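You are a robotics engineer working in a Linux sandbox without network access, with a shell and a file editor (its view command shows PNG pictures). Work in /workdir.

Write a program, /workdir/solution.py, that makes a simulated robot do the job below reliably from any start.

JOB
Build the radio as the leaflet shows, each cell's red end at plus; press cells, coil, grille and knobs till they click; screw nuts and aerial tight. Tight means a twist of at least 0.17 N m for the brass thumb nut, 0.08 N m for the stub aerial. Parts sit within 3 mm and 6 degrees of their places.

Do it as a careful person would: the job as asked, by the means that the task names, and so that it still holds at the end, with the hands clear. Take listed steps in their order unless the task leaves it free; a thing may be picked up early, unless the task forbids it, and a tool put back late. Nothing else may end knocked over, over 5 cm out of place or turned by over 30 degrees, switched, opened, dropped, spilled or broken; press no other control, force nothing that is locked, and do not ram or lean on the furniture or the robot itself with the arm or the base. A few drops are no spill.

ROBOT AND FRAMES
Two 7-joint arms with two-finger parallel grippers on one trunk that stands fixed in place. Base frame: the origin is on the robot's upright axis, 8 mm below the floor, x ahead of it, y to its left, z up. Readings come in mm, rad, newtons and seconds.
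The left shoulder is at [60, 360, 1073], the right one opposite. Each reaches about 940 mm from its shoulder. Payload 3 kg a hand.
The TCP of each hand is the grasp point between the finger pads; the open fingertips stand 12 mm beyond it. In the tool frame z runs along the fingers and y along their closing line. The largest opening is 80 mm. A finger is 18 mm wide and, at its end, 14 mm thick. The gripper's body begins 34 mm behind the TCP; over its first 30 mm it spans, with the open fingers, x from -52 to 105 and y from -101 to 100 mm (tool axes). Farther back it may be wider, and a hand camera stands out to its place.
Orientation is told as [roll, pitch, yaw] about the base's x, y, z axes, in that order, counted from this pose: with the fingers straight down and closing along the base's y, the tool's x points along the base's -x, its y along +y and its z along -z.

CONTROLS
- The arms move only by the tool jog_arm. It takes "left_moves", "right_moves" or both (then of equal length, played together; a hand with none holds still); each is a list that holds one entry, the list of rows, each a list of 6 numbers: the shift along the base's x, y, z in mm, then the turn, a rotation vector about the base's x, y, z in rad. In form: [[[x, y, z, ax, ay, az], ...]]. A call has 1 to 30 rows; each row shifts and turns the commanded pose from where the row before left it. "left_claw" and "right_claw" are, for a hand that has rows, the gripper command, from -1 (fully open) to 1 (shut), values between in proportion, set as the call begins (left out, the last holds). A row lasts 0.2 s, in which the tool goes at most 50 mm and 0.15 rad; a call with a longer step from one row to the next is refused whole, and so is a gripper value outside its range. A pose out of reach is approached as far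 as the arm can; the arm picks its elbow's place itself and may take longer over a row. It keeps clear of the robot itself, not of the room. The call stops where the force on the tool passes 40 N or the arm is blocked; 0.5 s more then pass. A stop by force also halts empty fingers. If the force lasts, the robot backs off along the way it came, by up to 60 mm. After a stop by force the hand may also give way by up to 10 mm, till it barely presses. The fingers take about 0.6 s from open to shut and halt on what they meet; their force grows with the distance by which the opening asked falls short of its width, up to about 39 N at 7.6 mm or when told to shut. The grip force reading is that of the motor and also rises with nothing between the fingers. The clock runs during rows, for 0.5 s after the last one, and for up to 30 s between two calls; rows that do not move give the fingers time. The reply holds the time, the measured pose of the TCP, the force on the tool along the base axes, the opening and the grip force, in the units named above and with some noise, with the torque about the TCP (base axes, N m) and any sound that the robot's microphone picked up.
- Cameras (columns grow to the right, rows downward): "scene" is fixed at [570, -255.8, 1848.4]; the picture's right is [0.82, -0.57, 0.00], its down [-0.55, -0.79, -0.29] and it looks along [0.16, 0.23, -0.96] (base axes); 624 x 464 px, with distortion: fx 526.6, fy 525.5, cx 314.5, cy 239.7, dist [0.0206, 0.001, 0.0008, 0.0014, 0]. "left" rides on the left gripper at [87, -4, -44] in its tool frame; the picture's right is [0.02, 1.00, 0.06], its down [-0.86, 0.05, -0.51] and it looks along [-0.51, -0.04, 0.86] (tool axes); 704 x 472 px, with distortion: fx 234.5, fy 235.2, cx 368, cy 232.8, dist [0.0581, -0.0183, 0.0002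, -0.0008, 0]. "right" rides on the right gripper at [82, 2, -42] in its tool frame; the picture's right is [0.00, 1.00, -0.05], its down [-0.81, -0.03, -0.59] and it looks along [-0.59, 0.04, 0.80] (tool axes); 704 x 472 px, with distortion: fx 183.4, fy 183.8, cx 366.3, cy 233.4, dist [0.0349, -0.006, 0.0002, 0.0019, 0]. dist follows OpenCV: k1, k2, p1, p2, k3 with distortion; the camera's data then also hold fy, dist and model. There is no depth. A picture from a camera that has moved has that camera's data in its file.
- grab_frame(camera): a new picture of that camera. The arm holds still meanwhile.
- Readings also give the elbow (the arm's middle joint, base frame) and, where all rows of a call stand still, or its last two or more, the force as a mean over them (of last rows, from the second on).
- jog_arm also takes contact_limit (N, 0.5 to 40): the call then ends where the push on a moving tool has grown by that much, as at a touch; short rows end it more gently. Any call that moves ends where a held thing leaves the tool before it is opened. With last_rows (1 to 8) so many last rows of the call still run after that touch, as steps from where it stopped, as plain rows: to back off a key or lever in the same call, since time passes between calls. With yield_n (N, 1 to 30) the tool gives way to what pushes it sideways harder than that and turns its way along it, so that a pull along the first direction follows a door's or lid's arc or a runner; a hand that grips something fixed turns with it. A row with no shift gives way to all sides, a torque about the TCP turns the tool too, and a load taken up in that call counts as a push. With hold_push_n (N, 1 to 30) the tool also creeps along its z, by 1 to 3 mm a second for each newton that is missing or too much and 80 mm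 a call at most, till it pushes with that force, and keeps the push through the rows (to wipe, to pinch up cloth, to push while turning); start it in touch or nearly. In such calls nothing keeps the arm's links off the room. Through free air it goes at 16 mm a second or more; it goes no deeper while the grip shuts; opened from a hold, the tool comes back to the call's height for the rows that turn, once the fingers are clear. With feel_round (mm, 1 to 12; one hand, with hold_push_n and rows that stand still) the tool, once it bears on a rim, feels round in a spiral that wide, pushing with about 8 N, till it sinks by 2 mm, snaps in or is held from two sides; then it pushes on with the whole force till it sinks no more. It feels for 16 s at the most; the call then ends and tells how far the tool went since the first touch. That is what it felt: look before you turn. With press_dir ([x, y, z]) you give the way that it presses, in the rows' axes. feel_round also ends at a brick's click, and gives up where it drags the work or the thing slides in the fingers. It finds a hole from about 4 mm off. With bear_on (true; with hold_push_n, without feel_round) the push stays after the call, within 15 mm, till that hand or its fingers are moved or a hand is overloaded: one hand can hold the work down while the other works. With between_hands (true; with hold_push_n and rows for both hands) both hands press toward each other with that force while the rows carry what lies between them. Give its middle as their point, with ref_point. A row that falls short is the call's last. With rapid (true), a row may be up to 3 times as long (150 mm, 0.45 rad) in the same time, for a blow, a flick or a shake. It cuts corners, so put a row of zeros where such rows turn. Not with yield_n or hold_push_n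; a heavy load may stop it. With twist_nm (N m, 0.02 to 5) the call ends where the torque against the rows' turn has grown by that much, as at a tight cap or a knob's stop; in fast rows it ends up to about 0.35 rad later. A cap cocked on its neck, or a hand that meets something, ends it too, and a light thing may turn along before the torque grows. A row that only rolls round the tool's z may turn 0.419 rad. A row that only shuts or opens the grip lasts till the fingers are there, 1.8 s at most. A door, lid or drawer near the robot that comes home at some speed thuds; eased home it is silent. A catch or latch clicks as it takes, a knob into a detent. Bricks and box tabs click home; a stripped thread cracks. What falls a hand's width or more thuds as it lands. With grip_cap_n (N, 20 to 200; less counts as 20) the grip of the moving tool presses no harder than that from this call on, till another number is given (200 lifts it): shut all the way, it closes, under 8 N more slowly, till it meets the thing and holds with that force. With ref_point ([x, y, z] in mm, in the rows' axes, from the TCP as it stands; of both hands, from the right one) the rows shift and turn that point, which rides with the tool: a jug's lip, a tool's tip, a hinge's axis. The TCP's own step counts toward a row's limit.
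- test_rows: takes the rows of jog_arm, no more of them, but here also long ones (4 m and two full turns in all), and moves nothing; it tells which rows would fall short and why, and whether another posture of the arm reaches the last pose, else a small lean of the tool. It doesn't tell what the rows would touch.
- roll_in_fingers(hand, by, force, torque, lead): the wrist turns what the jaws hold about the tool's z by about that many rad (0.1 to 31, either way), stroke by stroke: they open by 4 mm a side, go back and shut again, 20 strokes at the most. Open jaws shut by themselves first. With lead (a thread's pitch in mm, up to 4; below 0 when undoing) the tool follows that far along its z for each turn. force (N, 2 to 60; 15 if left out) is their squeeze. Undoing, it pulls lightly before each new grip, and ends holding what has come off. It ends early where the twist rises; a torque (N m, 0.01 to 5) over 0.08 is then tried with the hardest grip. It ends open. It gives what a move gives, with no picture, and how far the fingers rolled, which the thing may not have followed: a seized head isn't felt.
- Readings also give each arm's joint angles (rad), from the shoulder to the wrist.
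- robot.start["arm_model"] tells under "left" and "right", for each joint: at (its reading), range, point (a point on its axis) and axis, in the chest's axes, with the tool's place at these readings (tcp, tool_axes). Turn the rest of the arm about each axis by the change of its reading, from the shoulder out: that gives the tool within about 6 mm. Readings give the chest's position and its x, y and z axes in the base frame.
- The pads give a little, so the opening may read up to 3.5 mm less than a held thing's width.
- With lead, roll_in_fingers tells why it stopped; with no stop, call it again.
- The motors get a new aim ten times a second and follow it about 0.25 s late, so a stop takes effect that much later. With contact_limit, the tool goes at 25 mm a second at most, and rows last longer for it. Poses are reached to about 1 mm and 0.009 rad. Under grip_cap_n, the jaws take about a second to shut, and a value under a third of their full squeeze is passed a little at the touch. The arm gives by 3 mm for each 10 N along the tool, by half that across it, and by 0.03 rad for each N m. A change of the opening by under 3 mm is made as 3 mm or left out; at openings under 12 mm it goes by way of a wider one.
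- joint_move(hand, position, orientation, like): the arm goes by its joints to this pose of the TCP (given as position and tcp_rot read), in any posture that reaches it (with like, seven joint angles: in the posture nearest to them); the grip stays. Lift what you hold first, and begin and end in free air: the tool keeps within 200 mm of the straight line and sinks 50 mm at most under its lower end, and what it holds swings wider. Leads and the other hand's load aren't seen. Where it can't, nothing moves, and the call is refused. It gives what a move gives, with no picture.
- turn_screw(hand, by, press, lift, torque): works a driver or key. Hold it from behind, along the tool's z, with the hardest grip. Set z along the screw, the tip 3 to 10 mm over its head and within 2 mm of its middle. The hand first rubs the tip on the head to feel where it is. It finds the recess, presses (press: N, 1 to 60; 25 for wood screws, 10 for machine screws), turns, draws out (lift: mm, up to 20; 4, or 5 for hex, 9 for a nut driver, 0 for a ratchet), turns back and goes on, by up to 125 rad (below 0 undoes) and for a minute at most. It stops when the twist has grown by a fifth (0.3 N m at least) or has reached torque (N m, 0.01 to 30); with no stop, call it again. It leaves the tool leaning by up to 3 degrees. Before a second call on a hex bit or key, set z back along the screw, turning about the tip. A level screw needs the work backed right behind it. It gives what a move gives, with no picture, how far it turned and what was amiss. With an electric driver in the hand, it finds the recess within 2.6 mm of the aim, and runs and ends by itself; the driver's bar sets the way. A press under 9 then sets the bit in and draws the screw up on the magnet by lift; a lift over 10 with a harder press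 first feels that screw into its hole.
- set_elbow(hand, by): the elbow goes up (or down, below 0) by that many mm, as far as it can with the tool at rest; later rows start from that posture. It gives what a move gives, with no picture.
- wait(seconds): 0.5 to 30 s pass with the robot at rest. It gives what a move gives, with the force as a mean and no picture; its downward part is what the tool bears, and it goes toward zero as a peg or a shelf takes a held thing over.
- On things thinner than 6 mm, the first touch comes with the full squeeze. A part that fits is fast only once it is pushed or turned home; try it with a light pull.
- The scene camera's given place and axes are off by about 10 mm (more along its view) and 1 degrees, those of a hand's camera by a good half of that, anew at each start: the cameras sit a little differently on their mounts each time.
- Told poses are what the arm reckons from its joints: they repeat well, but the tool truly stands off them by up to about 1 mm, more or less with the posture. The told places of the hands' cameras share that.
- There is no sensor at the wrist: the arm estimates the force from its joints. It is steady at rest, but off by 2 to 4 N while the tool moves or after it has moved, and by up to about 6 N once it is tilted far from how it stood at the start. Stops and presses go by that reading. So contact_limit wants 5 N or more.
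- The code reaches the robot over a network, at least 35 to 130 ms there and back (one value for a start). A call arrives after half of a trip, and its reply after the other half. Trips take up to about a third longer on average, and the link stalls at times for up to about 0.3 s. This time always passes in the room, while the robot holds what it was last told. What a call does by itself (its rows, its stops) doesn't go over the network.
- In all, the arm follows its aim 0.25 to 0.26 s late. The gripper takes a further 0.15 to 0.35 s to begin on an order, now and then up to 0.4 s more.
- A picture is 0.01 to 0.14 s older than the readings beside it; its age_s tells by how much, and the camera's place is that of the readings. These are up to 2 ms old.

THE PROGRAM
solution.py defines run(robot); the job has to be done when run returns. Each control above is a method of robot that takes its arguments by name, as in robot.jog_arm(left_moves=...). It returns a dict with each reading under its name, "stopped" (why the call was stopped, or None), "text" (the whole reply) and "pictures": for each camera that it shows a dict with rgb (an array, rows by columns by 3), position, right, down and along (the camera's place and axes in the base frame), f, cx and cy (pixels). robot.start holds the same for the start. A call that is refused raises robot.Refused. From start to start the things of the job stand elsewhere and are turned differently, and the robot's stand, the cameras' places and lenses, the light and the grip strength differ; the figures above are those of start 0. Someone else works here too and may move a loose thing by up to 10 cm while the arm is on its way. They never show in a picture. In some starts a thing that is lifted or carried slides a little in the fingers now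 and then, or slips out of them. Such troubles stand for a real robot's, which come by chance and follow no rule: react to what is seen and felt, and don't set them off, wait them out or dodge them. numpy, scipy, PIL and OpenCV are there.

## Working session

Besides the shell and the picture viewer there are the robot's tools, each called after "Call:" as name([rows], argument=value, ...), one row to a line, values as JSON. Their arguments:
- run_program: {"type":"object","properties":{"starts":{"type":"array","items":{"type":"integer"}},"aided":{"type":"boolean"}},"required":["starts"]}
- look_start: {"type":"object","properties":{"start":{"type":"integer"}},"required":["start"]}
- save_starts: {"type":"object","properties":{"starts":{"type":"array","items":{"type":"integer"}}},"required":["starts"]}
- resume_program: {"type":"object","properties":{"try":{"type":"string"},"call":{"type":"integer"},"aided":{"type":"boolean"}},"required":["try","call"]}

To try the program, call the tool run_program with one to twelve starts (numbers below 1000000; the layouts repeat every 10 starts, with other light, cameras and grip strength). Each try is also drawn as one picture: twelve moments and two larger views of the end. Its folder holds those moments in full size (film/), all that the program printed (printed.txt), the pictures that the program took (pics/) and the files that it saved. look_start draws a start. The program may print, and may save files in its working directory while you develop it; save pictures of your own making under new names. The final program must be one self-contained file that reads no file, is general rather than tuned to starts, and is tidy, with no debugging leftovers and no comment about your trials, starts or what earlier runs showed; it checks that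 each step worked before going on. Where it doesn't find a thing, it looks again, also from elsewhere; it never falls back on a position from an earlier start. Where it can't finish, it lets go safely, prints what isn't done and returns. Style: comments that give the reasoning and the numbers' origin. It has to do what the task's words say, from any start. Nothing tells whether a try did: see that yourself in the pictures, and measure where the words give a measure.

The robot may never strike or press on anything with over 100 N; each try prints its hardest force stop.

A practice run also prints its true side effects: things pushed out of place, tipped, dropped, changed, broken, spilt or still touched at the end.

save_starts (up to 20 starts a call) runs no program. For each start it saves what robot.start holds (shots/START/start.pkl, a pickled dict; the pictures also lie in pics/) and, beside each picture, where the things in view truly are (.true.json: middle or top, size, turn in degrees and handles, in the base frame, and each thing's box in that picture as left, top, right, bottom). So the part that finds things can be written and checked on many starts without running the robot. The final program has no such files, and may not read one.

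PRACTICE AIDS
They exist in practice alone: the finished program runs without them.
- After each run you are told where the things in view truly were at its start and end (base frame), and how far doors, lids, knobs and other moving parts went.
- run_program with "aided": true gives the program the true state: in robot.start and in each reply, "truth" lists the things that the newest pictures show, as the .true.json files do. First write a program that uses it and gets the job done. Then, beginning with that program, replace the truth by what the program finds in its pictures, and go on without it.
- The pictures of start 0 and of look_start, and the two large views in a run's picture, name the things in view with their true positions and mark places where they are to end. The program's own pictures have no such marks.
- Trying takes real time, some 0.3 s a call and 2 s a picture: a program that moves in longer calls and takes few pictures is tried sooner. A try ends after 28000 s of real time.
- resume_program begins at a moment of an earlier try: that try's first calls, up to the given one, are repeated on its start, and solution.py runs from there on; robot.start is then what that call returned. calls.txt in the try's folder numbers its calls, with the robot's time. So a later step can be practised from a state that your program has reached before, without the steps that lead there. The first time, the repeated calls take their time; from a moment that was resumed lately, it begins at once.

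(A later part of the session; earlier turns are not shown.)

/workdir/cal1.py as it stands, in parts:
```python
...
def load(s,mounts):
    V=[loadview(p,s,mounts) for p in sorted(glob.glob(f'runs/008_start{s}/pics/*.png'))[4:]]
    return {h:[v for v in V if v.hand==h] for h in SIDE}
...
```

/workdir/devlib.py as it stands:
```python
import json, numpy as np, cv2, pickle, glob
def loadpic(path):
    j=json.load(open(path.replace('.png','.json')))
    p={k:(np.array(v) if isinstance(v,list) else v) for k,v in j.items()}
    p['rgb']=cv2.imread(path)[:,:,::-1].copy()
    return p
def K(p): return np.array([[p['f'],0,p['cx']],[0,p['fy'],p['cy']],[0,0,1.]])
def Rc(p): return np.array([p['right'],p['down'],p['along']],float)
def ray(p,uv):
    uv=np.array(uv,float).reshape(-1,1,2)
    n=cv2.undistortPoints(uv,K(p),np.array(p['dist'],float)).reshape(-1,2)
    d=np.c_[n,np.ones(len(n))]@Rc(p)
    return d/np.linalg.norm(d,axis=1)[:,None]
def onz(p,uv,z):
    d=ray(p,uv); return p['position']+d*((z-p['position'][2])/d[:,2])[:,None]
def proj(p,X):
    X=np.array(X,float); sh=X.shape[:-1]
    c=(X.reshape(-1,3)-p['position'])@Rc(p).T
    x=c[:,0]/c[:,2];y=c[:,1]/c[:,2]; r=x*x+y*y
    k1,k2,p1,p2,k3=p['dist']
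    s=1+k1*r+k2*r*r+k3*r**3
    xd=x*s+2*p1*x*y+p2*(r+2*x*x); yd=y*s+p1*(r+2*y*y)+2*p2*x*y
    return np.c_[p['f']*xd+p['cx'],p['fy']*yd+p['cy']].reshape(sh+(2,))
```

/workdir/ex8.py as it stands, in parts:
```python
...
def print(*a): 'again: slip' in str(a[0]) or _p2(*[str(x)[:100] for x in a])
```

```bash
cd /workdir && cat devrun.py ex8.py eng.py ed.py
```

```text
# ---- dev only
import pickle, json, os, time, traceback
def extra(r): return ' | '.join(l for l in r['text'].split('\n') if l.strip() and not re.match(r'(left_|right_|chest|left j|right j|time)',l))
def brief(r,h):
    return '%s j%s %s rpy %s F %s op %s g %s %s'%(r['time'],np.round(r[h+'_joint angles'][:3],1).tolist(),r[h+'_position'],r[h+'_tcp_rot'],r[h+'_wrist_force'],r[h+'_opening'],r[h+'_grip_force'],extra(r)[:260])
_call=Arms.call; NCALL=[0]; LOG=open('log.txt','w')
def _logged(self,control,**a):
    r=_call(self,control,**a); NCALL[0]+=1
    h=a.get('hand') or a.get('camera') or ('left' if 'left_moves' in a else 'right')
    rows=a.get(h+'_moves'); o={k:(round(v,2) if isinstance(v,float) else v) for k,v in a.items() if not k.endswith('_moves') and k not in('press_dir','hand','camera')}
    LOG.write('%d %s %s %s %s -> %s\n'%(NCALL[0],control[:4],h,'%dr %s'%(len(rows[0]),np.round(np.sum(rows[0],0),2).tolist()) if rows else '',o or '',brief(r,h) if control!='grab_frame' and 'time' in r else '')); LOG.flush()
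    return r
Arms.call=_logged
_print=print
def note(*a): _print('   # [%d]'%NCALL[0],*a,file=LOG); LOG.flush()
def print(*a,**k):
    _print('[%d]'%NCALL[0],*[str(x)[:170] for x in a],**k); note('!!',*a)
_look=Bench.look
def _look2(self,hand):
    v=_look(self,hand)
    pickle.dump(dict(tool=v.tool,opening=self.arms.opening(hand),hand=hand,mount=v.lens.mount,colour=v.lens.bench_colour,level=self.level,bias=v.lens.bias,things=[(t.kind,t.pose,bool(t.fitted),isinstance(t.carrier,functools.partial)) for t in self.things]),open('view%04d.pkl'%NCALL[0],'wb'))
    return v
Bench.look=_look2
def snap(B):
    b=B.bench
    pickle.dump(dict(n=NCALL[0],aim=B.arms.aim,lenses={h:(l.mount,l.bench_colour,l.bias) for h,l in B.arms.lenses.items()},level=b.level,clutter=b.clutter,bare=b.bare,home=B.home,things=[(t.kind,t.pose,t.fitted and tuple(t.fitted)) for t in b.things],todo=[tuple(s) for s in B.todo]),open('snap%04d.pkl'%NCALL[0],'wb'))
def restore(B,d):
    b=B.bench; NCALL[0]=d['n']; B.arms.aim=d['aim']; b.level=d['level']; b.clutter=d['clutter']; b.bare=d['bare']
    b.ground=Ground([],*WORK_AREA,b.level,5); B.todo=[Step(*s) for s in d['todo']]; B.home=d['home']
    for h,(m,c,z) in d['lenses'].items(): L=B.arms.lenses[h]; L.mount=m; L.bench_colour=c; L.bias=z
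    for k,p,f in d['things']:
        t=Thing(k,p); b.things.append(t)
        if f: t.fitted=Step(*f); t.put(p,B.on_radio)
R=lambda x,n=1: np.round(x,n).tolist()
def _wrap(cls,name,before=None,after=None):
    f=getattr(cls,name)
    def g(self,*a,**k):
        m=before(self,*a,**k) if before else None
        r=f(self,*a,**k)
        if after: after(self,m,r,*a,**k)
        return r
    setattr(cls,name,g)
LAST={}
_fm=fit_model
def fit_model(*a,**k):
    r=_fm(*a,**k); LAST['s']=(LAST.get('s',[])+[round(r[1],2)])[-3:]; return r
_ex=examine
def examine(*a,**k):
    r=_ex(*a,**k); LAST['q']=(R(r[0][:3,3]-a[2][:3,3]),round(r[1],2)); return r
_cal=calibrate
def calibrate(*a):
    r=_cal(*a); LAST['c']=round(r[2],2); return r
_et=examine_tumbled
def examine_tumbled(*a,**k):
    r=_et(*a,**k); LAST['q']=(R(r[0][:3,3]-a[2][:3,3]),round(r[1],2),'at',R(r[0][:3,3]),'tilt',R(tilt_of(r[0]),2)); return r
_wrap(Bench,'refit',None,lambda s,m,r,v,t,reach: (reach!=4 or LAST['q'][1]<.4) and note('refit',t.kind,*LAST['q']))
_wrap(Bench,'check_side',None,lambda s,m,r,v,t: 0)
_wrap(Builder,'turn_over',lambda s,t,g: note('TURN OVER',t.kind),lambda s,m,r,t,g: note('turned',R(t.place,0),LAST['q']))
_wrap(Builder,'find_at',None,lambda s,m,r,k,p: note('FIND',k,R(p,0),r,*LAST['q'][1:]))
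_wrap(Bench,'review',None,lambda s,m,r,v: note('REVIEW missing',s.missing(),'new',[(t.kind,*map(int,t.place[:2])) for t in r]))
_wrap(Builder,'learn_lens',None,lambda s,m,r,h,*a: note('calibrated',h,R(s.arms.lenses[h].mount[:3,3]),R(r[0][:3,3]),LAST['c']))
_wrap(Builder,'check_hold',lambda s,h,v:s.held[h].pose,lambda s,m,r,h,v: note('hold',R((inv(v.tool)@s.held[h].pose-inv(v.tool)@m)[:3,3]),R(turn_between(m,s.held[h].pose),3),LAST['s']))
_wrap(Builder,'measure_radio',lambda s,*a:s.back.pose,lambda s,m,r,*a: note('radio',R(s.back.place-m[:3,3]),LAST['s'][-1]))
_wrap(Builder,'measure_seated',None,lambda s,m,r,v,t,seat,h: note('seated',t.kind,R((inv(s.back.pose@seat)@t.pose)[:3,3]),LAST['s'][-1]))
_wrap(Builder,'take',lambda s,t,g: note('take',t.kind,g.hand,R(t.place,0),'lean',R(lean_of(t.pose@g.local),2),R(lean_of(g.local),2),R(g.local[:3,3])),lambda s,m,r,t,g: note('took',g.width,s.arms.opening(g.hand)))
_wrap(Builder,'shift',lambda s,t,*a: note('SHIFT',t.kind,R(t.place,0)),lambda s,m,r,t,*a: note('shifted to',R(t.place,0)))
_wrap(Builder,'clear_the_way',None,lambda s,m,r,t,*a: note('GOAL',t.kind,R(t.place,0),'->',R(r[0][:3,3],0)))
_wrap(Builder,'fit',lambda s,st:(snap(s),note('STEP',st.kind,'cpu',round(time.process_time()))))
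_wrap(Builder,'place_radio',lambda s:snap(s))
_wrap(Builder,'height_over',None,lambda s,m,r,t,seat: LAST.get('h')!=round(r,1) and (LAST.update(h=round(r,1)),note('height',t.kind,R((inv(s.back.pose@seat)@t.pose)[:3,3]))))
_wrap(Builder,'insert',lambda s,*a:LAST.update(n=NCALL[0]),lambda s,m,r,st,*a: note('INSERTED',st.kind,'calls',NCALL[0]-LAST['n']))
def resume(path):
    def build(self):
        restore(self,pickle.load(open(path,'rb')))
        if len(self.todo)==len(STEPS): self.attempt(lambda _: self.place_radio())
        while self.todo:
            self.attempt(lambda _: self.fit(self.todo[0])); self.todo.pop(0)
    Builder.build=build


# dev: lets parts go in mid-carry, to practise the recovery
_go=Hands.go; _ins=Builder.insert; DROP={}
def _insert(self,step,thing,hand,seat):
    if 'rng' not in DROP: DROP['rng']=np.random.default_rng(int(self.arms.robot.start['left_position'][0]*10)); DROP['done']=set()
    key=(step.kind,tuple(step.seat[:2,3])); DROP['now']=key not in DROP['done'] and DROP['rng'].random()<CHANCE.get(step.kind,0); DROP['done'].add(key)
    try: return _ins(self,step,thing,hand,seat)
    finally: DROP['now']=False
def _go2(self,hand,*goals,**o):
    if DROP.get('now') and len(goals)>1 and self.held[hand]:
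        DROP['now']=False; k=DROP['rng'].integers(1,len(goals)+1); _go(self,hand,*goals[:k],**o)
        print('DROP',self.held[hand].kind,'%d/%d'%(k,len(goals)))
        self.arms.move(hand,*(goals[k:k+3] or [raised(goals[-1],.1)]),**o,**{hand+'_claw':float(max(-1,1-(self.arms.opening(hand)+14)/40))})
        self.arms.set_opening(hand,0); self.slipped[hand]=True; raise Trouble('slip')
    return _go(self,hand,*goals,**o)
Hands.go=_go2; Builder.insert=_insert
CHANCE={'coil':.3,'cell':.2,'choke':.5,'speaker':.4,'green board':.6,'blue board':.6,'front':.5,'nut':.3,'grille':.6,'red knob':.6,'white knob':.6,'aerial':1}
_p2=print
def print(*a): 'again: slip' in str(a[0]) or _p2(*[str(x)[:100] for x in a])
import glob,json,os,copy
_src=''.join(open(f).read() for f in sorted(glob.glob('/workdir/src/p[1-9]*.py')))
exec(compile(_src,'src','exec'))
import devlib
R0=np.diag([-1.,1,-1])
@functools.cache
def told_mount(start,h):
    import pickle
    d=pickle.load(open(f'/workdir/shots/{start}/start.pkl','rb'))
    T=frame(d[h+'_position']);T[:3,:3]=Rotation.from_euler('xyz',d[h+'_tcp_rot']).as_matrix()@R0
    return View(d['pictures'][h],Lens(),T,80).on_tool
def loadview(path,start,mounts,opening=80):
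    h=path[:-4].split('_')[-1]; p=devlib.loadpic(path)
    v=View(p,mounts[h],np.eye(4),opening); v.hand=h; v.tool=v.on_tool@inv(told_mount(start,h)); v.on_tool=told_mount(start,h); v.name=path.split('/')[-1][:-4]; return v
def draw(v,items,scale=3,pad=25,rot=True):
    """items: list of (solids,pose); crop round them"""
    v=copy.copy(v); v.others=[o for o in v.others if not any(np.allclose(o[2],p) for _,p in items)]
    px=[Outline(v,s,p).pixels(inv(v.camera)@p) for s,p in items]; A=np.vstack(px)
    if not len(A): A=np.array([[300,200],[400,300.]])
    lo=np.maximum(A.min(0)-pad,0).astype(int);hi=np.minimum(A.max(0)+pad,v.shape).astype(int)
    im=np.clip(v.image[lo[1]:hi[1],lo[0]:hi[0],::-1]*1.25,0,255).astype(np.uint8)
    if scale>20: scale=scale/max(hi-lo)
    im=cv2.resize(im,None,fx=scale,fy=scale,interpolation=cv2.INTER_CUBIC)
    for q in np.vstack(px):
        c=((q-lo+.5)*scale-.5); cv2.circle(im,tuple((c*16).astype(int)),12,(0,255,255),-1,cv2.LINE_AA,4)
    return cv2.rotate(im,cv2.ROTATE_180) if rot else im
def runviews(run,only=None):
    """views of a run by call number, with bench things as they were"""
    import pickle
    d=glob.glob(f'/workdir/runs/{run}*')[0]; P=[p for p in sorted(glob.glob(d+'/pics/*.png'),key=lambda p:int(p.split('/')[-1].split('_')[0])) if not p.split('/')[-1].startswith('000_')]
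    K=sorted(glob.glob(d+'/view*.pkl')); P=P[len(P)-len(K):]; out={}
    for p,k in zip(P,K):
        n=int(k[-8:-4])
        if only is not None and n not in only: continue
        m=pickle.load(open(k,'rb')); L=Lens(); L.mount=m['mount']; L.bench_colour=m['colour']; L.bias=m.get('bias',np.zeros(3))
        v=View(devlib.loadpic(p),L,m['tool'],m['opening']); v.hand=m['hand']; v.level=m['level']; v.path=p
        v.things=[]
        for kind,pose,f,held in m['things']:
            t=Thing(kind,pose); t.fitted=f; t.held=held; v.things.append(t)
        v.others=[(t,t.solids,t.pose) for t in v.things]; out[n]=v
    return out
class _FakeRobot:
    start={h+k:v for h in SIDE for k,v in (('_position',[450,470*SIDE[h],1020]),('_tcp_rot',[0,0,0]),('_opening',80))}
def snapB(run,n):
    import pickle
    d=pickle.load(open(glob.glob(f'/workdir/runs/{run}*/snap{n:04d}.pkl')[0],'rb')); B=Builder(_FakeRobot()); b=B.bench
    B.arms.aim=d['aim']; b.level=d['level']; b.clutter=d['clutter']; b.bare=d['bare']; b.ground=Ground([],*WORK_AREA,b.level,5)
    for k,p,f in d['things']:
        t=Thing(k,p); b.things.append(t)
        if f and k!='back': t.fitted=Step(*f); t.put(p,lambda: b.things[0].pose)
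    B.todo=[Step(*s) for s in d['todo']]; B.home=d.get('home',{})
    return B
def sub(p,a,b,cnt=1):
    p='/workdir/'+p; s=open(p).read(); assert a in s,(p,a); open(p,'w').write(s.replace(a,b,cnt))
def between(p,a,b,new):
    p='/workdir/'+p; s=open(p).read(); i=s.index(a); j=s.index(b,i) if b else len(s); open(p,'w').write(s[:i]+new+s[j:])
```

```bash
cd /workdir && cat src/p3_vision.py
```

```text
# ---------------------------------------------------------------- pictures


def edge_floor(brightness):
    """The change per pixel that an edge must pass: the grain plus the streaks of the bench."""
    return 2 + 0.03 * brightness


# Colours as logarithms against the bench's own, which cancels light and colour cast: the mean
# and the spread of (brightness, red less green, blue less green), measured on the parts.
PAINTS = {
    "bench": ((-0.05, 0.0, 0.0), (0.3, 0.07, 0.045)),
    "scuff": ((0.17, 0.17, -0.03), (0.15, 0.06, 0.06)),
    "black": ((-1.0, 0.15, 0.1), (0.5, 0.07, 0.07)),
    "steel": ((0.1, 0.17, 0.12), (0.22, 0.06, 0.06)),
    "pale": ((0.7, 0.22, 0.03), (0.18, 0.06, 0.1)),
    "brown": ((-0.7, 0.36, 0.04), (0.45, 0.07, 0.06)),
    "blue": ((-0.25, -0.15, 0.63), (0.3, 0.2, 0.17)),
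    "green": ((-0.35, -0.42, -0.22), (0.3, 0.18, 0.08)),
    "brass": ((-0.1, 0.33, -0.4), (0.45, 0.09, 0.13)),
    "copper": ((-0.45, 0.65, -0.28), (0.4, 0.16, 0.15)),
    "red": ((-0.2, 1.1, 0.03), (0.4, 0.25, 0.18)),
    "purple": ((0.08, 0.4, 0.62), (0.4, 0.13, 0.18)),
}
# Colours that pass for one paint in the light and for another in the shade.
SHADES = {"cream": ("pale", "scuff"), "whitish": ("pale", "steel", "scuff"), "grey": ("steel", "black", "brown"),
          "orange": ("red", "copper")}
UNSEEN = 255


def shows(labels, paint):
    return np.isin(labels, [list(PAINTS).index(shade) for shade in SHADES.get(paint, (paint,))])


class Lens:
    """What has been learnt about one hand's camera."""

    def __init__(self):
        self.mount = np.eye(4)  # the true camera in the told camera's axes
        self.bias = np.zeros(3)  # how far this arm's readings lie from the mean of both arms'
        self.bench_colour = None


class View:
    """A picture of a hand's camera, with the places of camera and tool."""

    def __init__(self, picture, lens, tool, opening):
        self.lens, self.tool = lens, tool
        told = frame(picture["position"] - lens.bias)
        axes = np.array([picture["right"], picture["down"], picture["along"]], float)
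        told[:3, :3] = Rotation.from_matrix(axes.T).as_matrix()
        self.on_tool = inv(tool) @ told
        self.focal = np.array([picture["f"], picture.get("fy", picture["f"])])
        self.centre = np.array([picture["cx"], picture["cy"]])
        self.dist = np.array(picture.get("dist", np.zeros(5)), float)
        self.image = cv2.GaussianBlur(picture["rgb"].astype(np.float32), (0, 0), 0.6)
        self.shape = np.array(self.image.shape[1::-1])
        self.hand_solids = gripper(round(opening))
        self.others = []  # (key, solids, pose) of the things known to stand in the picture

    @property
    def camera(self):
        return self.tool @ self.on_tool @ self.lens.mount

    def pixels(self, points):
        """Where points, given in the camera's axes, show."""
        depth = np.maximum(points[..., 2], 1.0)
        x, y = np.clip(points[..., 0] / depth, -2.6, 2.6), np.clip(points[..., 1] / depth, -1.9, 1.9)
        k1, k2, p1, p2, k3 = self.dist
        r = x * x + y * y
        stretch = 1 + r * (k1 + r * (k2 + r * k3))
        bent = np.stack([x * stretch + 2 * p1 * x * y + p2 * (r + 2 * x * x),
                         y * stretch + 2 * p2 * x * y + p1 * (r + 2 * y * y)], -1)
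        return bent * self.focal + self.centre

    def project(self, points):
        return self.pixels(apply(inv(self.camera), points))

    def in_picture(self, points):
        local = apply(inv(self.camera), points)
        pixels = self.pixels(local)
        # The lens formula folds back beyond about 60 degrees off the axis (tangent 1.7).
        return pixels, (length(local[:, :2]) < 1.7 * local[:, 2]) & np.all((pixels > 6) & (pixels < self.shape - 7), 1)

    def sees(self, points, but=None):
        """Whether points are in the picture and hidden neither by the hand nor by other things."""
        seen = self.in_picture(points)[1]
        # Margins: the hand's outline is rough; an edge close to another thing's is unsafe.
        for solids, pose, margin in [(self.hand_solids, self.tool, 1.5)] + [
                (solids, pose, 0.5) for key, solids, pose in self.others if key is not but]:
            back = inv(pose)
            seen[seen] = ~hidden(solids, apply(back, self.camera[:3, 3]), apply(back, points[seen]), margin)
        return seen

    def labels(self):
        """The likeliest paint of each pixel."""
        red, green, blue = np.log((self.image + 8) / (self.lens.bench_colour + 8)).transpose(2, 0, 1)
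        measures = ((red + green + blue) / 3, red - green, blue - green)
        costs = [sum(((measure - m) / s) ** 2 / 2 + float(np.log(s)) for measure, m, s in zip(measures, *paint))
                 for paint in PAINTS.values()]
        return np.argmin(costs, 0).astype(np.uint8)

    def paints_at(self, points):
        """The label that shows at each point; UNSEEN behind the fingers or outside the picture."""
        pixels, seen = self.in_picture(points)
        back = inv(self.tool)
        seen[seen] = ~hidden(self.hand_solids, apply(back, self.camera[:3, 3]), apply(back, points[seen]), 1.5)
        columns, rows = np.round(pixels[seen]).astype(int).T
        labels = np.full(len(points), UNSEEN, np.uint8)
        labels[seen] = self.labels[rows, columns]
        return labels

    def edge_maps(self):
        """For 8 directions, how clearly an edge runs across it within a pixel of each place."""
        smooth = cv2.GaussianBlur(self.image, (0, 0), 0.6)
        dx, dy = (cv2.Sobel(smooth, cv2.CV_32F, *order) / 8 for order in ((1, 0), (0, 1)))
        xx, xy, yy = (np.einsum("ijk,ijk->ij", a, b) for a, b in ((dx, dx), (dx, dy), (dy, dy)))
        total = xx + yy + edge_floor(length(cv2.blur(smooth, (7, 7)))) ** 2
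        maps = []
        for angle in np.arange(8) * np.pi / 8:
            c, s = float(np.cos(angle)), float(np.sin(angle))
            clear = ((c * c * xx + 2 * c * s * xy + s * s * yy) / total) ** 2
            maps.append(cv2.GaussianBlur((255 * clear).astype(np.uint8), (0, 0), 0.8))
        return np.array(maps)

    def sample(self, pixels, image=None):
        image = self.image if image is None else image
        count = pixels.size // 2
        # OpenCV takes at most 32767 points in a row, so they are laid out in a block.
        block = np.resize(pixels.astype(np.float32), (count // 1024 + 1, 1024, 2))
        values = cv2.remap(image, block, None, cv2.INTER_LINEAR, borderMode=cv2.BORDER_REPLICATE)
        return values.reshape((-1,) + image.shape[2:])[:count].reshape(pixels.shape[:-1] + image.shape[2:])


# ---------------------------------------------------------------- fitting models to edges


class Outline:
    """The edges of a model that one view should show, and the edges found near them."""

    def __init__(self, view, solids, pose, key=None):
        self.view = view
        eye = apply(inv(pose), view.camera[:3, 3])
        step = max(1.2, 2.5 * length(eye) / view.focal[0])  # a point every 2.5 pixels
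        parts = [solid.edge_points(eye, step) for solid in solids if solid.edges]
        self.points, self.ways = (np.vstack(column) for column in zip(*parts))
        self.owner = np.concatenate([[i] * len(part[0]) for i, part in enumerate(parts)])
        keep = ~hidden(solids, eye, self.points)
        keep[keep] = view.sees(apply(pose, self.points[keep]), key)
        # An edge that is seen end on has no direction in the picture.
        keep &= np.abs(np.sum(unit(self.points - eye) * self.ways, 1)) < 0.95
        self.points, self.ways, self.owner = self.points[keep], self.ways[keep], self.owner[keep]

    def pixels(self, in_camera):
        return self.view.pixels(apply(in_camera, self.points))

    def lay(self, in_camera):
        self.start = self.pixels(in_camera)
        self.along = unit(self.view.pixels(apply(in_camera, self.points + 0.1 * self.ways)) - self.start)
        self.across = self.along[:, ::-1] * (1, -1)

    def profile(self, in_camera, reach):
        """Samples the change of colour across each edge, reach pixels to both sides."""
        self.lay(in_camera)
        offsets = np.arange(-np.ceil(reach) - 1, np.ceil(reach) + 1.1, 0.5)
        line = self.start[:, None] + offsets[:, None] * self.across[:, None]
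        colour = sum(self.view.sample(line + shift * self.along[:, None]) for shift in (-1.2, 0, 1.2)) / 3
        change = colour[:, 2:] - colour[:, :-2]
        self.offsets, self.change = offsets[1:-1], length(change)
        self.floor = edge_floor(length(colour.mean(1)))[:, None]

    def match(self, in_camera, reach):
        """Picks for each point the best edge near it."""
        self.profile(in_camera, reach)
        before, here, after = self.change[:, :-2], self.change[:, 1:-1], self.change[:, 2:]
        offsets = self.offsets[1:-1] + 0.25 * (after - before) / np.maximum(2 * here - before - after, 1e-6)
        strength = np.where((here >= before) & (here > after), here ** 2 / (here ** 2 + self.floor ** 2), 0)
        merit = strength * np.sqrt(here) * np.exp(-0.5 * np.clip(offsets / (0.6 * reach), -9, 9) ** 2)
        best = (np.arange(len(merit)), merit.argmax(1))
        self.weight = strength[best]
        self.miss = np.where(self.weight > 0, offsets[best], 0)

    def shifts(self, in_camera):
        return np.sum((self.pixels(in_camera) - self.start) * self.across, 1)


def seek_edges(outlines, placer, ranges, values):
    """Tries a grid of values, each within its range, for the best agreement of edges.

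    Over so short a way the pixels move about in proportion to the values.
    """
    values, free = np.array(values, float), np.flatnonzero(ranges)
    nudged = [placer(values + np.eye(len(values))[i] * ranges[i] * 0.01) for i in free]
    slopes = []
    for index, (outline, pose) in enumerate(zip(outlines, placer(values))):
        outline.lay(pose)
        slopes.append(np.array([(outline.pixels(poses[index]) - outline.start) * 100 for poses in nudged]))
    # Grid steps of about 2 pixels, as wide as an edge shows in the maps.
    travel = np.sqrt(np.mean(np.sum(np.concatenate(slopes, 1) ** 2, 2), 1))
    counts = np.ceil(travel / 2)
    while np.prod(2 * counts + 1) > 60000:
        counts[np.argmin(travel / (counts - 0.99))] -= 1
    grid = np.stack(np.meshgrid(*[np.linspace(-1, 1, int(2 * n + 1)) for n in counts]), -1).reshape(-1, len(free))
    score = np.zeros(len(grid))
    stride = 1 + sum(len(outline.points) for outline in outlines) // 350
    for outline, slope in zip(outlines, slopes):
        maps, (wide, high) = outline.view.edge_maps, outline.view.shape
        way = np.round(np.arctan2(outline.across[:, 1], outline.across[:, 0]) * 8 / np.pi).astype(int) % 8
        for i in range(0, len(way), stride):
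            x, y = (outline.start[i] + 0.5 + grid @ slope[:, i]).astype(int).T
            score += maps[way[i]][np.clip(y, 0, high - 1), np.clip(x, 0, wide - 1)]
    values[free] += grid[score.argmax()] * np.array(ranges)[free]
    return values


def solve_edges(outlines, placer, spreads, values, widths):
    """One step of robust least squares toward the edges that the outlines have matched.

    placer(values) gives the model's pose in each outline's camera; spreads tell how far each
    value may plausibly be from 0. Returns the values and the share of the edges found there.
    """
    def shifts(at):
        return np.concatenate([outline.shifts(pose) for outline, pose in zip(outlines, placer(at))])

    spreads, now = np.array(spreads, float), shifts(values)
    slopes = np.array([(shifts(values + nudge) - now) * 1e3 for nudge in np.diag(spreads * 1e-3)]).T
    miss = np.concatenate([outline.miss for outline in outlines]) - now
    weight = np.concatenate([outline.weight for outline in outlines])
    step = np.zeros(len(values))
    for width in widths:
        trust = weight / (1 + ((miss - slopes @ step) / width) ** 2)
        step = np.linalg.solve(slopes.T @ (slopes * trust[:, None]) + np.eye(len(values)),
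                               slopes.T @ (trust * miss) - values / spreads)
    support = weight * (np.abs(miss - slopes @ step) < 1.0)
    return values + step * spreads, float(support.sum() / (len(support) + 3))


def fit_edges(outlines, placer, spreads, values, reaches):
    """Moves values until the outlines lie on the pictures' edges, looking ever less far."""
    values, support = np.array(values, float), 0.0
    for reach in reaches:
        for outline, pose in zip(outlines, placer(values)):
            outline.match(pose, reach)
        values, support = solve_edges(outlines, placer, spreads, values, np.array([0.6, 0.4, 0.3, 0.3]) * reach)
    return values, support


def moved(pose, values):
    """The pose shifted along its own axes, then turned about its z and, with 6 values, tipped."""
    return pose @ frame(values[:3], (*(values[4:6] if len(values) > 4 else (0, 0)), values[3]))


def fit_model(views, solids, pose, ranges, spreads, key=None, axes=None):
    """The pose near this one at which the model agrees best with the views, and its support.

    ranges tell how far to search and spreads how far off it may plausibly be: along x, y, z
    and about z, x, y of axes (if none are given, the model's own).
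    """
    axes = pose if axes is None else axes
    values, support, offset = np.zeros(len(spreads)), 0.0, inv(axes) @ pose
    for stage, reaches in enumerate(((3, 2), (2, 1.5, 1.5))):
        outlines = [Outline(view, solids, moved(axes, values) @ offset, key) for view in views]
        outlines = [outline for outline in outlines if len(outline.points) > 8]
        if not outlines:
            return pose, 0.0
        cameras = [inv(outline.view.camera) for outline in outlines]

        def placer(at):
            return [camera @ moved(axes, at) @ offset for camera in cameras]

        if stage == 0 and np.any(ranges):
            values = seek_edges(outlines, placer, np.r_[ranges, np.zeros(len(values) - len(ranges))], values)
        values, support = fit_edges(outlines, placer, spreads, values, reaches)
    return moved(axes, values) @ offset, support


def calibrate(views, shell):
    """Finds how one hand's camera truly sits, from views of the back shell from all round.

    Returns the camera's correction, the shell's pose as that arm reckons it, and the support.
    """
    solids, outlines = MODELS["back"], []
    for view in views:
        # A camera sits up to 7 mm off, so at first each view gets a pose of the shell of its own.
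        pose, support = fit_model([view], solids, shell, (11, 11, 9, 0.03), (9, 9, 9, 0.05, 0.003, 0.003))
        if support > 0.3:
            outlines.append(Outline(view, solids, pose))
            outlines[-1].match(inv(view.camera) @ pose, 1.5)
    if len(outlines) < 3:
        return np.eye(4), shell, 0.0

    def placer(at):
        return [inv(outline.view.camera @ frame(at[4:7], at[7:])) @ moved(shell, at[:4]) for outline in outlines]

    spreads, values = (20, 20, 20, 0.1, 4, 4, 4, 0.01, 0.01, 0.01), np.zeros(10)
    for widths in ((20, 10, 5), (4, 2, 1)):
        values, _ = solve_edges(outlines, placer, spreads, values, widths)
    outlines = [Outline(view, solids, moved(shell, values[:4])) for view in views]
    outlines = [outline for outline in outlines if len(outline.points) > 8]
    values, support = fit_edges(outlines, placer, spreads, values, (3, 2, 1.5, 1.5))
    return frame(values[4:7], values[7:]), moved(shell, values[:4]), support


# ---------------------------------------------------------------- finding parts


@functools.cache
def painted_points(kind):
    """For each paint of a part, points spread over it and their outward directions."""
    found, step = {}, np.clip(OUTLINES[kind].radius / 10, 3.5, 10)
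    for solid in MODELS[kind]:
        points, outward, on_top = solid.face_points(step)
        for paint, which in zip(solid.paint, (~on_top, on_top)):
            if paint:
                found.setdefault(paint, []).append(np.c_[points, outward][which])
    return {paint: np.hsplit(np.vstack(rows), 2) for paint, rows in found.items()}


def paints_facing(kind, eye):
    """For each paint, the points on it that show from eye, and not at a grazing angle."""
    for paint, (points, outward) in painted_points(kind).items():
        points = points[np.sum(unit(eye - points) * outward, 1) > 0.35]
        yield paint, points[~hidden(MODELS[kind], eye, points)]


@functools.cache
def marks_of(kind):
    """(paint, points, weight): where a part shows each paint from above, and a ring where it doesn't."""
    # From straight above, the aerial shows next to nothing.
    eye = np.array([2000.0 if kind == "aerial" else 0, 0, 2000])
    marks = [(paint, points) for paint, points in paints_facing(kind, eye) if len(points)]
    paint, points = max(marks, key=lambda mark: len(mark[1]))
    rim, outward = OUTLINES[kind].rim(0, OUTLINES[kind].radius / 6)
    ring = rim + (3 + OUTLINES[kind].radius / 10) * outward + UP * points[:, 2].mean()
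    weights = np.sqrt([len(mark[1]) for mark in marks])
    return [(*mark, weight) for mark, weight in zip(marks, weights / weights.sum())] + [(paint, ring, -1.2)]


class Ground:
    """A patch of the bench as a grid, and the paints that some views show over it."""

    def __init__(self, views, low, high, level, step):
        self.views, self.level, self.step = views, level, step
        self.points = np.stack(np.meshgrid(np.arange(low[0], high[0], step), np.arange(low[1], high[1], step),
                                           [level], indexing="ij"), -1)[:, :, 0]
        self.labels = functools.cache(self.labels)
        self.share = functools.cache(self.share)

    def labels(self, height):
        points = self.points.reshape(-1, 3) + UP * height
        return np.array([view.paints_at(points).reshape(self.points.shape[:2]) for view in self.views])

    def share(self, paint, height):
        """For each place, which share of the views that see it show this paint."""
        labels = self.labels(height)
        return (shows(labels, paint).sum(0) / ((labels != UNSEEN).sum(0) + 0.2)).astype(np.float32)

    def likely_poses(self, kind, count, where=True):
        """The poses at which the part's colours fit best, one for each place."""
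        outline, (rows, columns) = OUTLINES[kind], self.points.shape[:2]
        turns = 1 if outline.is_round else int(np.pi * outline.radius / (1.5 * self.step)) * 2
        yaws, pad = np.arange(turns) * 2 * np.pi / turns, int(outline.radius / self.step) + 8
        scores = np.zeros((turns, rows, columns), np.float32)
        for paint, points, weight in marks_of(kind):
            heights = np.round((points[:, 2] + REST.get(kind, 0)) / 4.5) * 4.5
            for height in np.unique(heights):
                share = np.pad(self.share(paint, height), pad) * np.float32(weight / len(points))
                for score, yaw in zip(scores, yaws):
                    cells = np.round(apply(flat(0, 0, 0, yaw), points[heights == height]) / self.step).astype(int)
                    for i, j, _ in cells + pad:
                        score += share[i:i + rows, j:j + columns]
        # The floor, the leaflet and the next table show such colours too, but have no bench round them.
        around = cv2.GaussianBlur(self.share("bench", 0), (0, 0), outline.radius / self.step)
        best, poses = scores.max(0) * np.clip(4 * around, 0.4, 1) * where, []
        while len(poses) < count and best.max() > 0.2:
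            i, j = np.unravel_index(best.argmax(), best.shape)
            poses.append(raised(flat(*self.points[i, j], yaws[scores[:, i, j].argmax()]), REST.get(kind, 0)))
            best[length(self.points - self.points[i, j]) < 1.3 * outline.size.min() + 4] = 0
        return poses


def colour_fit(views, kind, pose, key=None):
    """How well the views show the part's paints where they should, from 0 to 1."""
    hits = {paint: [] for paint in painted_points(kind)}
    for view in views:
        for paint, points in paints_facing(kind, apply(inv(pose), view.camera[:3, 3])):
            points = apply(pose, points)
            hits[paint].extend(shows(view.paints_at(points[view.sees(points, key)]), paint))
    # Each paint counts alike, unless hardly any of it is in sight.
    weights = [len(row) / (len(row) + 10) for row in hits.values()]
    share = np.dot(weights, [sum(row) / (len(row) + 1) for row in hits.values()]) / (sum(weights) + 1e-3)
    # Deep in the hand's shadow colours tell little, so clear edges alone may confirm a known thing.
    return max(float(share), 0.35 if key else 0)


def examine(views, kind, pose, reach, key=None, flips=False):
    """Fits a part that lies within reach mm of this pose. Returns its pose and the fit's quality."""
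    outline, results = OUTLINES[kind], []
    turn = 0 if outline.is_round else min(0.25, reach / outline.radius)
    for flip in (0, np.pi) if flips and kind in FLIPPED else (0,):
        fitted, support = fit_model(views, MODELS[kind], pose @ flat(0, 0, 0, flip), (reach, reach, 0, turn),
                                    (reach + 2, reach + 2, 0.7, 2 * turn + 0.01 * (not outline.is_round) + 1e-6), key)
        results.append((fitted, support * colour_fit(views, kind, fitted, key)))
    return max(results, key=lambda result: result[1])


# ---------------------------------------------------------------- finding a part that has fallen


def orientations(kind):
    """All the ways in which a part may lie, in steps of about 12 mm at its rim."""
    outline = OUTLINES[kind]
    step, steepest = min(0.4, 12 / outline.radius), 0.5 if kind == "front" else np.pi / 2 if kind in REST else np.pi
    for tilt in np.linspace(0, steepest, round(steepest / step) + 1):
        cone, circle = (spaced(0, 2 * np.pi, step / max(sine, 1e-3)) for sine in (np.sin(tilt), 1))
        yaws, spins = (cone, (0,)) if outline.is_round else (circle, LENGTHWISE if kind in REST else cone)
        for yaw, spin in itertools.product(yaws, spins):
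            yield flat(0, 0, 0, yaw) @ frame(turn=(0, tilt, 0)) @ flat(0, 0, 0, spin)


def paint_votes(view, paint, points):
    """3 where a point shows in this paint (2 if a known thing accounts for it), 0 where in another, else 1."""
    covers = collections.defaultdict(lambda: np.zeros(view.labels.shape, np.uint8))
    for _, solids, pose in view.others:
        for solid in solids:
            corners = apply(pose @ solid.pose, np.vstack([solid.rim(level, 6)[0] for level in (0, 1)]))
            pixels, seen = view.in_picture(corners)
            for own in set(solid.paint) - {None} if seen.any() else ():
                cv2.fillConvexPoly(covers[own], cv2.convexHull(np.round(pixels).astype(np.int32)), 1)
    known = np.zeros(view.labels.shape, np.uint8)
    for own, cover in covers.items():
        known |= cv2.dilate(cover & shows(view.labels, own), np.ones((3, 3), np.uint8))
    labels = view.paints_at(points)
    explained = view.sample(view.project(points), known)
    return np.where(shows(labels, paint), 3 - explained, labels == UNSEEN).astype(np.int16)


def tumbled_poses(views, kind, place, reach, count):
    """The poses, at any tilt and up to 85 mm over a place on the bench, at which a part's colours fit best."""
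    outline = OUTLINES[kind]
    step = np.clip(outline.radius / 8, 3, 8)
    pad, wide, high = (int(size / step) + 1 for size in (outline.radius, reach, 85))
    ranges = [np.arange(-pad, high + pad)] + [np.arange(-wide - pad, wide + pad)] * 2
    cells = np.stack(np.meshgrid(*ranges, indexing="ij"), -1).reshape(-1, 3)[:, [1, 2, 0]]
    # In the flattened block, a shift in space is a shift of the index, which makes the sums fast.
    strides = np.array([len(ranges[2]), 1, len(ranges[2]) ** 2])
    inner = np.flatnonzero((np.abs(cells[:, :2]).max(1) < wide) & (cells[:, 2] > 0) & (cells[:, 2] < high))
    first, span = inner[0], inner[-1] + 1 - inner[0]
    votes = [(unit(view.camera[:3, 3] - place), points - outline.middle, outward,
              paint_votes(view, paint, place + step * cells))
             for view in views for paint, (points, outward) in painted_points(kind).items()]
    found, skin = [], skin_of(kind) - outline.middle
    for turn in orientations(kind):
        total, used = np.zeros(span, np.int16), 0
        for eye, points, outward, vote in votes:
            # Points are picked evenly over what shows; small patches of a paint tell much, so they get more.
            shown = np.cumsum(np.maximum(outward @ (turn[:3, :3].T @ eye), 0))
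            picks = np.searchsorted(shown, np.arange(0.5, shown[-1], np.sqrt(len(points)) / 6))
            for offset in np.round(apply(turn, points[picks]) / step).astype(int) @ strides + first:
                total += vote[offset:offset + span]
            used += len(picks)
        above = inner[cells[inner, 2] >= np.floor(-(skin @ turn[2, :3]).min() / step)]  # none of it is in the bench
        best = above[total[above - first].argmax()]
        found.append((total[best - first] - 1.5 * used, frame(place + step * cells[best]) @ turn))
    poses, alike = [], min(0.6, 18 / outline.radius)
    for _, pose in sorted(found, key=lambda entry: -entry[0]):
        if len(poses) < count and not any(length(pose[:3, 3] - other[:3, 3]) < 10 and
                                          length(turn_between(pose, other)) < alike for other in poses):
            poses.append(pose)
    return [pose @ frame(-outline.middle) for pose in poses]


def examine_tumbled(views, kind, pose, reach, key=None):
    """Like examine, for a part that may be off in height and tilt as well."""
    outline = OUTLINES[kind]
    turns = np.array([not outline.is_round, kind not in REST, True]) * 1.5 / outline.radius
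    pose, support = fit_model(views, MODELS[kind], pose, reach * np.r_[1, 1, 1, turns],
                              (reach + 1) * np.r_[1, 1, 1, turns + 1e-6], key, pose @ frame(outline.middle))
    if kind in REST:  # a rod is the same all round, so its y is laid level
        pose = pose @ frame(turn=(-np.arctan2(pose[2, 1], pose[2, 2]), 0, 0))
    return pose, support * colour_fit(views, kind, pose, key)
```

```bash
cd /workdir && cat runs/029_start1208/printed.txt | cut -c1-200; grep -n "roll" runs/029_start1208/log.txt | cut -c1-330 | tail -8; ls runs/029_start1208/snap*
```

```text
[78] DROP coil 10/12
[206] Trying again: the left arm was stopped: stopped in row 5 (left hand): the held thing left the tool; 
[310] DROP speaker 3/7
[382] Trying again: the left arm was stopped: stopped in row 1 (left hand): the held thing left the tool; 
[511] Trying again: the left arm was stopped: stopped in row 10 (left hand): the held thing left the tool;
[592] DROP front 10/12
[802] DROP grille 4/9
[961] DROP aerial 4/16
[1031] Trying again: the left arm was stopped: out of reach.
[1034] Trying again: the left arm was stopped: out of reach.
[1035] Trying again: the left arm was stopped: out of reach.
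[1036] Trying again: the left arm was stopped: out of reach.
[1037] Trying again: the left arm was stopped: out of reach.
[1038] Trying again: the left arm was stopped: out of reach.
[1038] Given up: no attempt worked.
[1039] Given up: the left arm was stopped: out of reach.
[1039] Not fitted: aerial
923:707 roll left  {'by': 18.85, 'lead': 1.0, 'force': 22, 'torque': 0.3} -> 1186.7 j[-0.2, 0.8, 0.7] [631.5, 105.8, 789.7] rpy [-0.005, 0.004, 2.005] F [1.1, 0.4, -0.5] op 35.6 g 0.0 fingers rolled: 18.85 | strokes: 7
932:713 roll left  {'by': 18.85, 'lead': 1.0, 'force': 27, 'torque': 0.3} -> 1266.9 j[-0.2, 0.8, 0.6] [630.5, 106.1, 788.2] rpy [-0.005, 0.012, 2.873] F [1.0, -0.6, 0.2] op 35.6 g 0.0 fingers rolled: 18.221 | strokes: 8 | stopped: the twist at the wrist rose to the torque asked for
978:746 roll right  {'by': 18.85, 'lead': 1.0, 'force': 22, 'torque': 0.3} -> 1378.6 j[0.5, 1.1, -0.2] [770.2, -74.5, 789.5] rpy [0.003, 0.012, -1.551] F [-0.6, -0.5, -2.0] op 35.6 g 0.1 fingers rolled: 18.5 | strokes: 7
991:756 roll right  {'by': 18.85, 'lead': 1.0, 'force': 27, 'torque': 0.3} -> 1456.2 j[0.5, 1.1, -0.2] [769.0, -75.5, 788.1] rpy [0.014, 0.005, -1.574] F [-1.4, -1.1, 0.6] op 38.3 g 0.1 fingers rolled: 18.5 | strokes: 7
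999:761 roll right  {'by': 9.42, 'lead': 1.0, 'force': 32, 'torque': 0.3} -> 1477.0 j[0.2, 1.1, 0.2] [768.7, -76.0, 786.5] rpy [0.0, 0.002, 1.377] F [-1.0, -0.7, -0.4] op 35.6 g 0.1 fingers rolled: 0.785 | strokes: 2 | stopped: the twist at the wrist rose to the torque asked for
1341:1025 roll left  {'by': 18.85, 'lead': 1.0, 'force': 22, 'torque': 0.13} -> 1961.5 j[-0.1, 0.9, 0.6] [731.4, 123.0, 817.6] rpy [-0.004, -0.007, 2.349] F [0.8, -1.1, -0.1] op 18.8 g 0.0 fingers rolled: 18.5 | strokes: 7
1349:1030 roll left  {'by': 16.57, 'lead': 1.0, 'force': 27, 'torque': 0.13} -> 2027.6 j[-0.2, 1.0, 0.7] [731.7, 122.8, 821.7] rpy [0.0, -0.007, 2.014] F [1.0, -0.4, 0.5] op 18.5 g 0.1 fingers rolled: 12.409 | strokes: 6
runs/029_start1208/snap0048.pkl
runs/029_start1208/snap0064.pkl
runs/029_start1208/snap0114.pkl
runs/029_start1208/snap0163.pkl
runs/029_start1208/snap0193.pkl
runs/029_start1208/snap0240.pkl
runs/029_start1208/snap0268.pkl
runs/029_start1208/snap0296.pkl
runs/029_start1208/snap0346.pkl
runs/029_start1208/snap0418.pkl
runs/029_start1208/snap0446.pkl
runs/029_start1208/snap0475.pkl
runs/029_start1208/snap0545.pkl
runs/029_start1208/snap0571.pkl
runs/029_start1208/snap0628.pkl
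runs/029_start1208/snap0682.pkl
runs/029_start1208/snap0717.pkl
runs/029_start1208/snap0765.pkl
runs/029_start1208/snap0839.pkl
runs/029_start1208/snap0866.pkl
runs/029_start1208/snap0895.pkl
runs/029_start1208/snap0925.pkl
runs/029_start1208/snap0995.pkl
```

```bash
cd /workdir && sed -n '1335,1362p' runs/029_start1208/log.txt | cut -c1-420; grep -h -A1 " roll " runs/028_*/log.txt | grep -v "^--" | awk '{print}' | grep jog_ | sed -E 's/.*jog_ (left|right) ([0-9]+r \[[^]]*\]).*/\1 \2/' | awk '{print $1,$NF}' | tr '\n' ' '; python3 - <<'E'
import pickle,numpy as np
d=pickle.load(open('shots/0/start.pkl','rb'))
for h in ('left','right'):
    m=d['arm_model'][h]
    print(h, m if not isinstance(m,dict) else {k:v for k,v in m.items()})
E
```

```text
1021 jog_ left 2r [0.33, 0.25, -0.14, -0.0, -0.0, -0.0]  -> 1894.4 j[0.5, 0.8, -0.1] [732.0, 123.8, 827.3] rpy [-0.003, -0.001, -1.124] F [0.7, 0.7, -1.9] op 10.9 g 41.2 
1022 jog_ left 6r [0.0, 0.0, -9.0, 0.0, 0.0, 0.0] {'contact_limit': 6} -> 1896.2 j[0.4, 0.8, -0.1] [731.6, 123.5, 820.4] rpy [-0.002, -0.001, -1.124] F [1.5, -1.0, -0.4] op 10.9 g 40.8 stopped in row 6 (left hand): the force on the tool changed by as much as was asked; the commanded pose now lies on the row's line, as far along as the tool got
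1023 jog_ left 6r [0.0, 0.0, 0.0, 0.0, 0.0, 0.0] {'hold_push_n': 6} -> 1898.0 j[0.4, 0.8, -0.1] [731.7, 123.5, 820.4] rpy [-0.001, -0.002, -1.122] F [-1.7, 0.1, 7.0] op 10.9 g 40.6 
1024 jog_ left 8r [0.0, 0.0, 0.0, -0.0, 0.0, 0.0] {'hold_push_n': 9} -> 1900.2 j[0.4, 0.8, -0.1] [732.1, 122.5, 820.2] rpy [0.002, -0.007, -1.124] F [-1.4, 0.3, 9.4] op 10.9 g 40.4 
   # [1024] height aerial [0.1, 0.9, 3.1]
   # [1024] INSERTED aerial calls 14
1025 roll left  {'by': 18.85, 'lead': 1.0, 'force': 22, 'torque': 0.13} -> 1961.5 j[-0.1, 0.9, 0.6] [731.4, 123.0, 817.6] rpy [-0.004, -0.007, 2.349] F [0.8, -1.1, -0.1] op 18.8 g 0.0 fingers rolled: 18.5 | strokes: 7
1026 jog_ left 21r [0.0, 0.0, 0.0, 0.0, -0.01, 2.81]  -> 1966.3 j[0.2, 0.8, 0.1] [731.9, 123.2, 817.6] rpy [0.0, -0.005, -1.119] F [1.5, -0.9, -0.5] op 18.8 g 0.0 
1027 jog_ left 1r [0.0, 0.0, 0.0, 0.0, 0.0, 0.0]  -> 1967.1 j[0.2, 0.8, 0.1] [731.8, 123.0, 817.9] rpy [0.0, -0.005, -1.124] F [1.5, -1.2, -0.4] op 18.8 g 0.0 
1028 grab left   -> 
   # [1028] radio [-0.2, 0.3, 0.2] 0.94
   # [1028] seated aerial [-0.2, -0.5, 1.6] 0.61
   # [1028] height aerial [-0.2, -0.5, 1.6]
1029 jog_ left 1r [0.21, 0.32, 1.25, 0.0, 0.0, 0.0]  -> 1968.0 j[0.2, 0.8, 0.1] [731.9, 123.2, 818.9] rpy [0.0, -0.005, -1.124] F [1.3, -0.7, -1.0] op 18.8 g 0.1 
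1030 roll left  {'by': 16.57, 'lead': 1.0, 'force': 27, 'torque': 0.13} -> 2027.6 j[-0.2, 1.0, 0.7] [731.7, 122.8, 821.7] rpy [0.0, -0.007, 2.014] F [1.0, -0.4, 0.5] op 18.5 g 0.1 fingers rolled: 12.409 | strokes: 6
1031 jog_ left 23r [0.0, 0.0, 0.0, -0.0, 0.0, -3.14]  -> 2029.7 j[-0.5, 1.6, 1.5] [731.2, 122.4, 821.5] rpy [-0.002, -0.002, 1.733] F [-0.4, -1.7, -0.1] op 18.5 g 0.1 left hand out of reach, approached as far as the arm can: row 3 (row 3: joint 7 at its end (1 is at the shoulder); short by 0.0 mm and 0.122 rad)
   # [1031] !! Trying again: the left arm was stopped: out of reach.
1032 jog_ left 2r [0.0, 0.0, 35.38, 0.0, 0.0, 0.0]  -> 2031.4 j[-0.5, 1.5, 1.5] [731.8, 123.5, 856.5] rpy [-0.002, -0.002, 1.731] F [1.2, -0.9, -0.6] op 18.5 g 0.2 
1033 jog_ left 1r [0.0, 0.0, 16.0, 0.0, 0.0, 0.0]  -> 2032.3 j[-0.5, 1.5, 1.5] [731.9, 123.3, 872.7] rpy [-0.002, -0.002, 1.733] F [0.6, -0.4, 0.7] op 18.5 g 0.0 
1034 jog_ left 17r [-160.86, 92.53, 47.23, -0.21, 0.11, -1.23]  -> 2033.1 j[-0.5, 1.6, 1.6] [730.8, 123.3, 872.9] rpy [-0.002, -0.002, 1.733] F [1.4, 0.1, -0.2] op 18.5 g 0.1 left hand out of reach, approached as far as the arm can: row 1 (row 1: joint 7 at its end (1 is at the shoulder); short by 10.0 mm and 0.07 rad)
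   # [1034] !! Trying again: the left arm was stopped: out of reach.
1035 jog_ left 25r [-100.46, 221.63, 37.21, -0.12, 0.17, -2.23]  -> 2034.0 j[-0.5, 1.6, 1.6] [730.9, 123.5, 872.9] rpy [-0.002, -0.002, 1.733] F [1.1, 0.0, -0.2] op 18.5 g 0.1 left hand out of reach, approached as far as the arm can: row 1 (row 1: joint 7 at its end (1 is at the shoulder); short by 10.0 mm and 0.087 rad)
   # [1035] !! Trying again: the left arm was stopped: out of reach.
1036 jog_ left 20r [-130.56, 161.43, 97.21, -0.17, 0.14, -1.73]  -> 2034.8 j[-0.5, 1.6, 1.6] [730.9, 123.5, 872.9] rpy [-0.002, -0.002, 1.733] F [1.1, 0.0, -0.1] op 18.5 g 0.2 left hand out of reach, approached as far as the arm can: row 1 (row 1: joint 7 at its end (1 is at the shoulder); short by 11.0 mm and 0.087 rad)
   # [1036] !! Trying again: the left arm was stopped: out of reach.
1037 jog_ left 16r [-160.56, 91.43, 47.21, -0.21, 0.11, -1.23]  -> 2035.7 j[-0.5, 1.6, 1.6] [730.1, 123.8, 872.9] rpy [-0.002, -0.002, 1.731] F [0.5, 0.1, -0.7] op 18.5 g 0.1 left hand out of reach, approached as far as the arm can: row 1 (row 1: joint 7 at its end (1 is at the shoulder); short by 11.0 mm and 0.07 rad)
   # [1037] !! Trying again: the left arm was stopped: out of reach.
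1038 jog_ left 25r [-99.76, 221.13, 37.21, -0.12, 0.17, -2.23]  -> 2036.6 j[-0.5, 1.6, 1.6] [730.2, 124.0, 873.1] rpy [-0.002, -0.002, 1.733] F [0.6, 0.3, -0.3] op 18.5 g 0.1 left hand out of reach, approached as far as the arm can: row 1 (row 1: joint 7 at its end (1 is at the shoulder); short by 10.0 mm and 0.087 rad)
right 2.97] right 2.15] right 2.8] right 2.8] right -0.15] right 2.64] right 0.27] left 2.99] left 3.15] left 0.22] right 2.98] right 2.98] right 1.13] left 2.81] left 0.36] right 2.98] right 2.98] right 0.25] right 2.8] right 2.8] right 0.7] right 2.64] right 1.03] right 2.8] right 2.81] right 0.11] right 2.98] right 2.97] right 0.1] left 2.97] left -1.22] right 2.81] right 2.79] right -0.03] right 2.98] right 2.97] right 0.03] right 2.63] right 0.14] right 2.81] right 2.81] right -0.11] right 2.79] right 2.79] right 0.24] right 2.62] right 0.28] right 2.97] right 2.98] right 0.41] right 2.63] right 2.64] right 1.75] right 2.44] right 0.36] left 2.97] left 2.97] left 0.49] right 2.62] right 2.63] right 1.44] right 2.63] right 0.56] left 3.14] left 2.26] right 2.8] right 2.8] right 0.07] left 2.99] left 2.96] left 0.26] left 3.15] left 2.24] right 2.63] right 2.62] right 1.39] left 2.98] left 2.49] left 0.03] right 2.98] right 2.15] right 2.98] right 2.19] right 2.7] right 0.24] left 3.16] left 3.15] left 0.25] right 2.63] right 2.63] right 1.08] left 2.97] left 0.41] left {'at': [0.10245, -0.08849, 0.07697, 2.27155, 0.00908, 0.95958, 0.17418], 'range': [[-2.86234, 2.86234], [-1.72788, 1.72788], [-2.86234, 2.86234], [0.10472, 3.03687], [-2.86234, 2.86234], [-0.57596, 3.12414], [-3.64774, 2.07694]], 'point': [[60.0, 360.0, 0.0], [60.0, 360.0, 0.0], [32.2, 362.9, 314.8], [113.1, 348.2, 322.0], [469.1, 284.8, 168.7], [469.1, 284.8, 168.7], [555.6, 269.5, 61.6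]], 'axis': [[0.0, 0.0, -1.0], [0.1022, 0.9948, 0.0], [0.0879, -0.009, -0.9961], [0.1782, 0.984, 0.0068], [-0.8058, 0.1419, 0.575], [0.173, 0.9849, -0.0007], [0.0015, 0.0004, 1.0]], 'slides': [False, False, False, False, False, False, False], 'tcp': [555.5, 269.4, -38.4], 'tool_axes': [[-1.0, -0.0003, 0.0015], [-0.0003, 1.0, -0.0004], [-0.0015, -0.0004, -1.0]]}
right {'at': [0.24365, -0.20211, 0.11938, 2.39756, 0.02915, 0.94527, 0.34296], 'range': [[-2.86234, 2.86234], [-1.72788, 1.72788], [-2.86234, 2.86234], [0.10472, 3.03687], [-2.86234, 2.86234], [-0.57596, 3.12414], [-3.64774, 2.07694]], 'point': [[60.0, -360.0, 0.0], [60.0, -360.0, 0.0], [-1.6, -375.3, 309.6], [73.9, -346.4, 326.0], [411.6, -223.1, 167.9], [411.6, -223.1, 167.9], [494.5, -193.5, 60.9]], 'axis': [[0.0, 0.0, 1.0], [-0.2413, 0.9705, 0.0], [-0.1949, -0.0484, 0.9796], [-0.3528, 0.9354, -0.0239], [0.7632, 0.2729, -0.5858], [-0.3369, 0.9415, -0.0003], [-0.0002, -0.0004, -1.0]], 'slides': [False, False, False, False, False, False, False], 'tcp': [494.5, -193.5, -39.1], 'tool_axes': [[-1.0, -0.0007, 0.0002], [-0.0007, 1.0, -0.0004], [-0.0002, -0.0004, -1.0]]}
```

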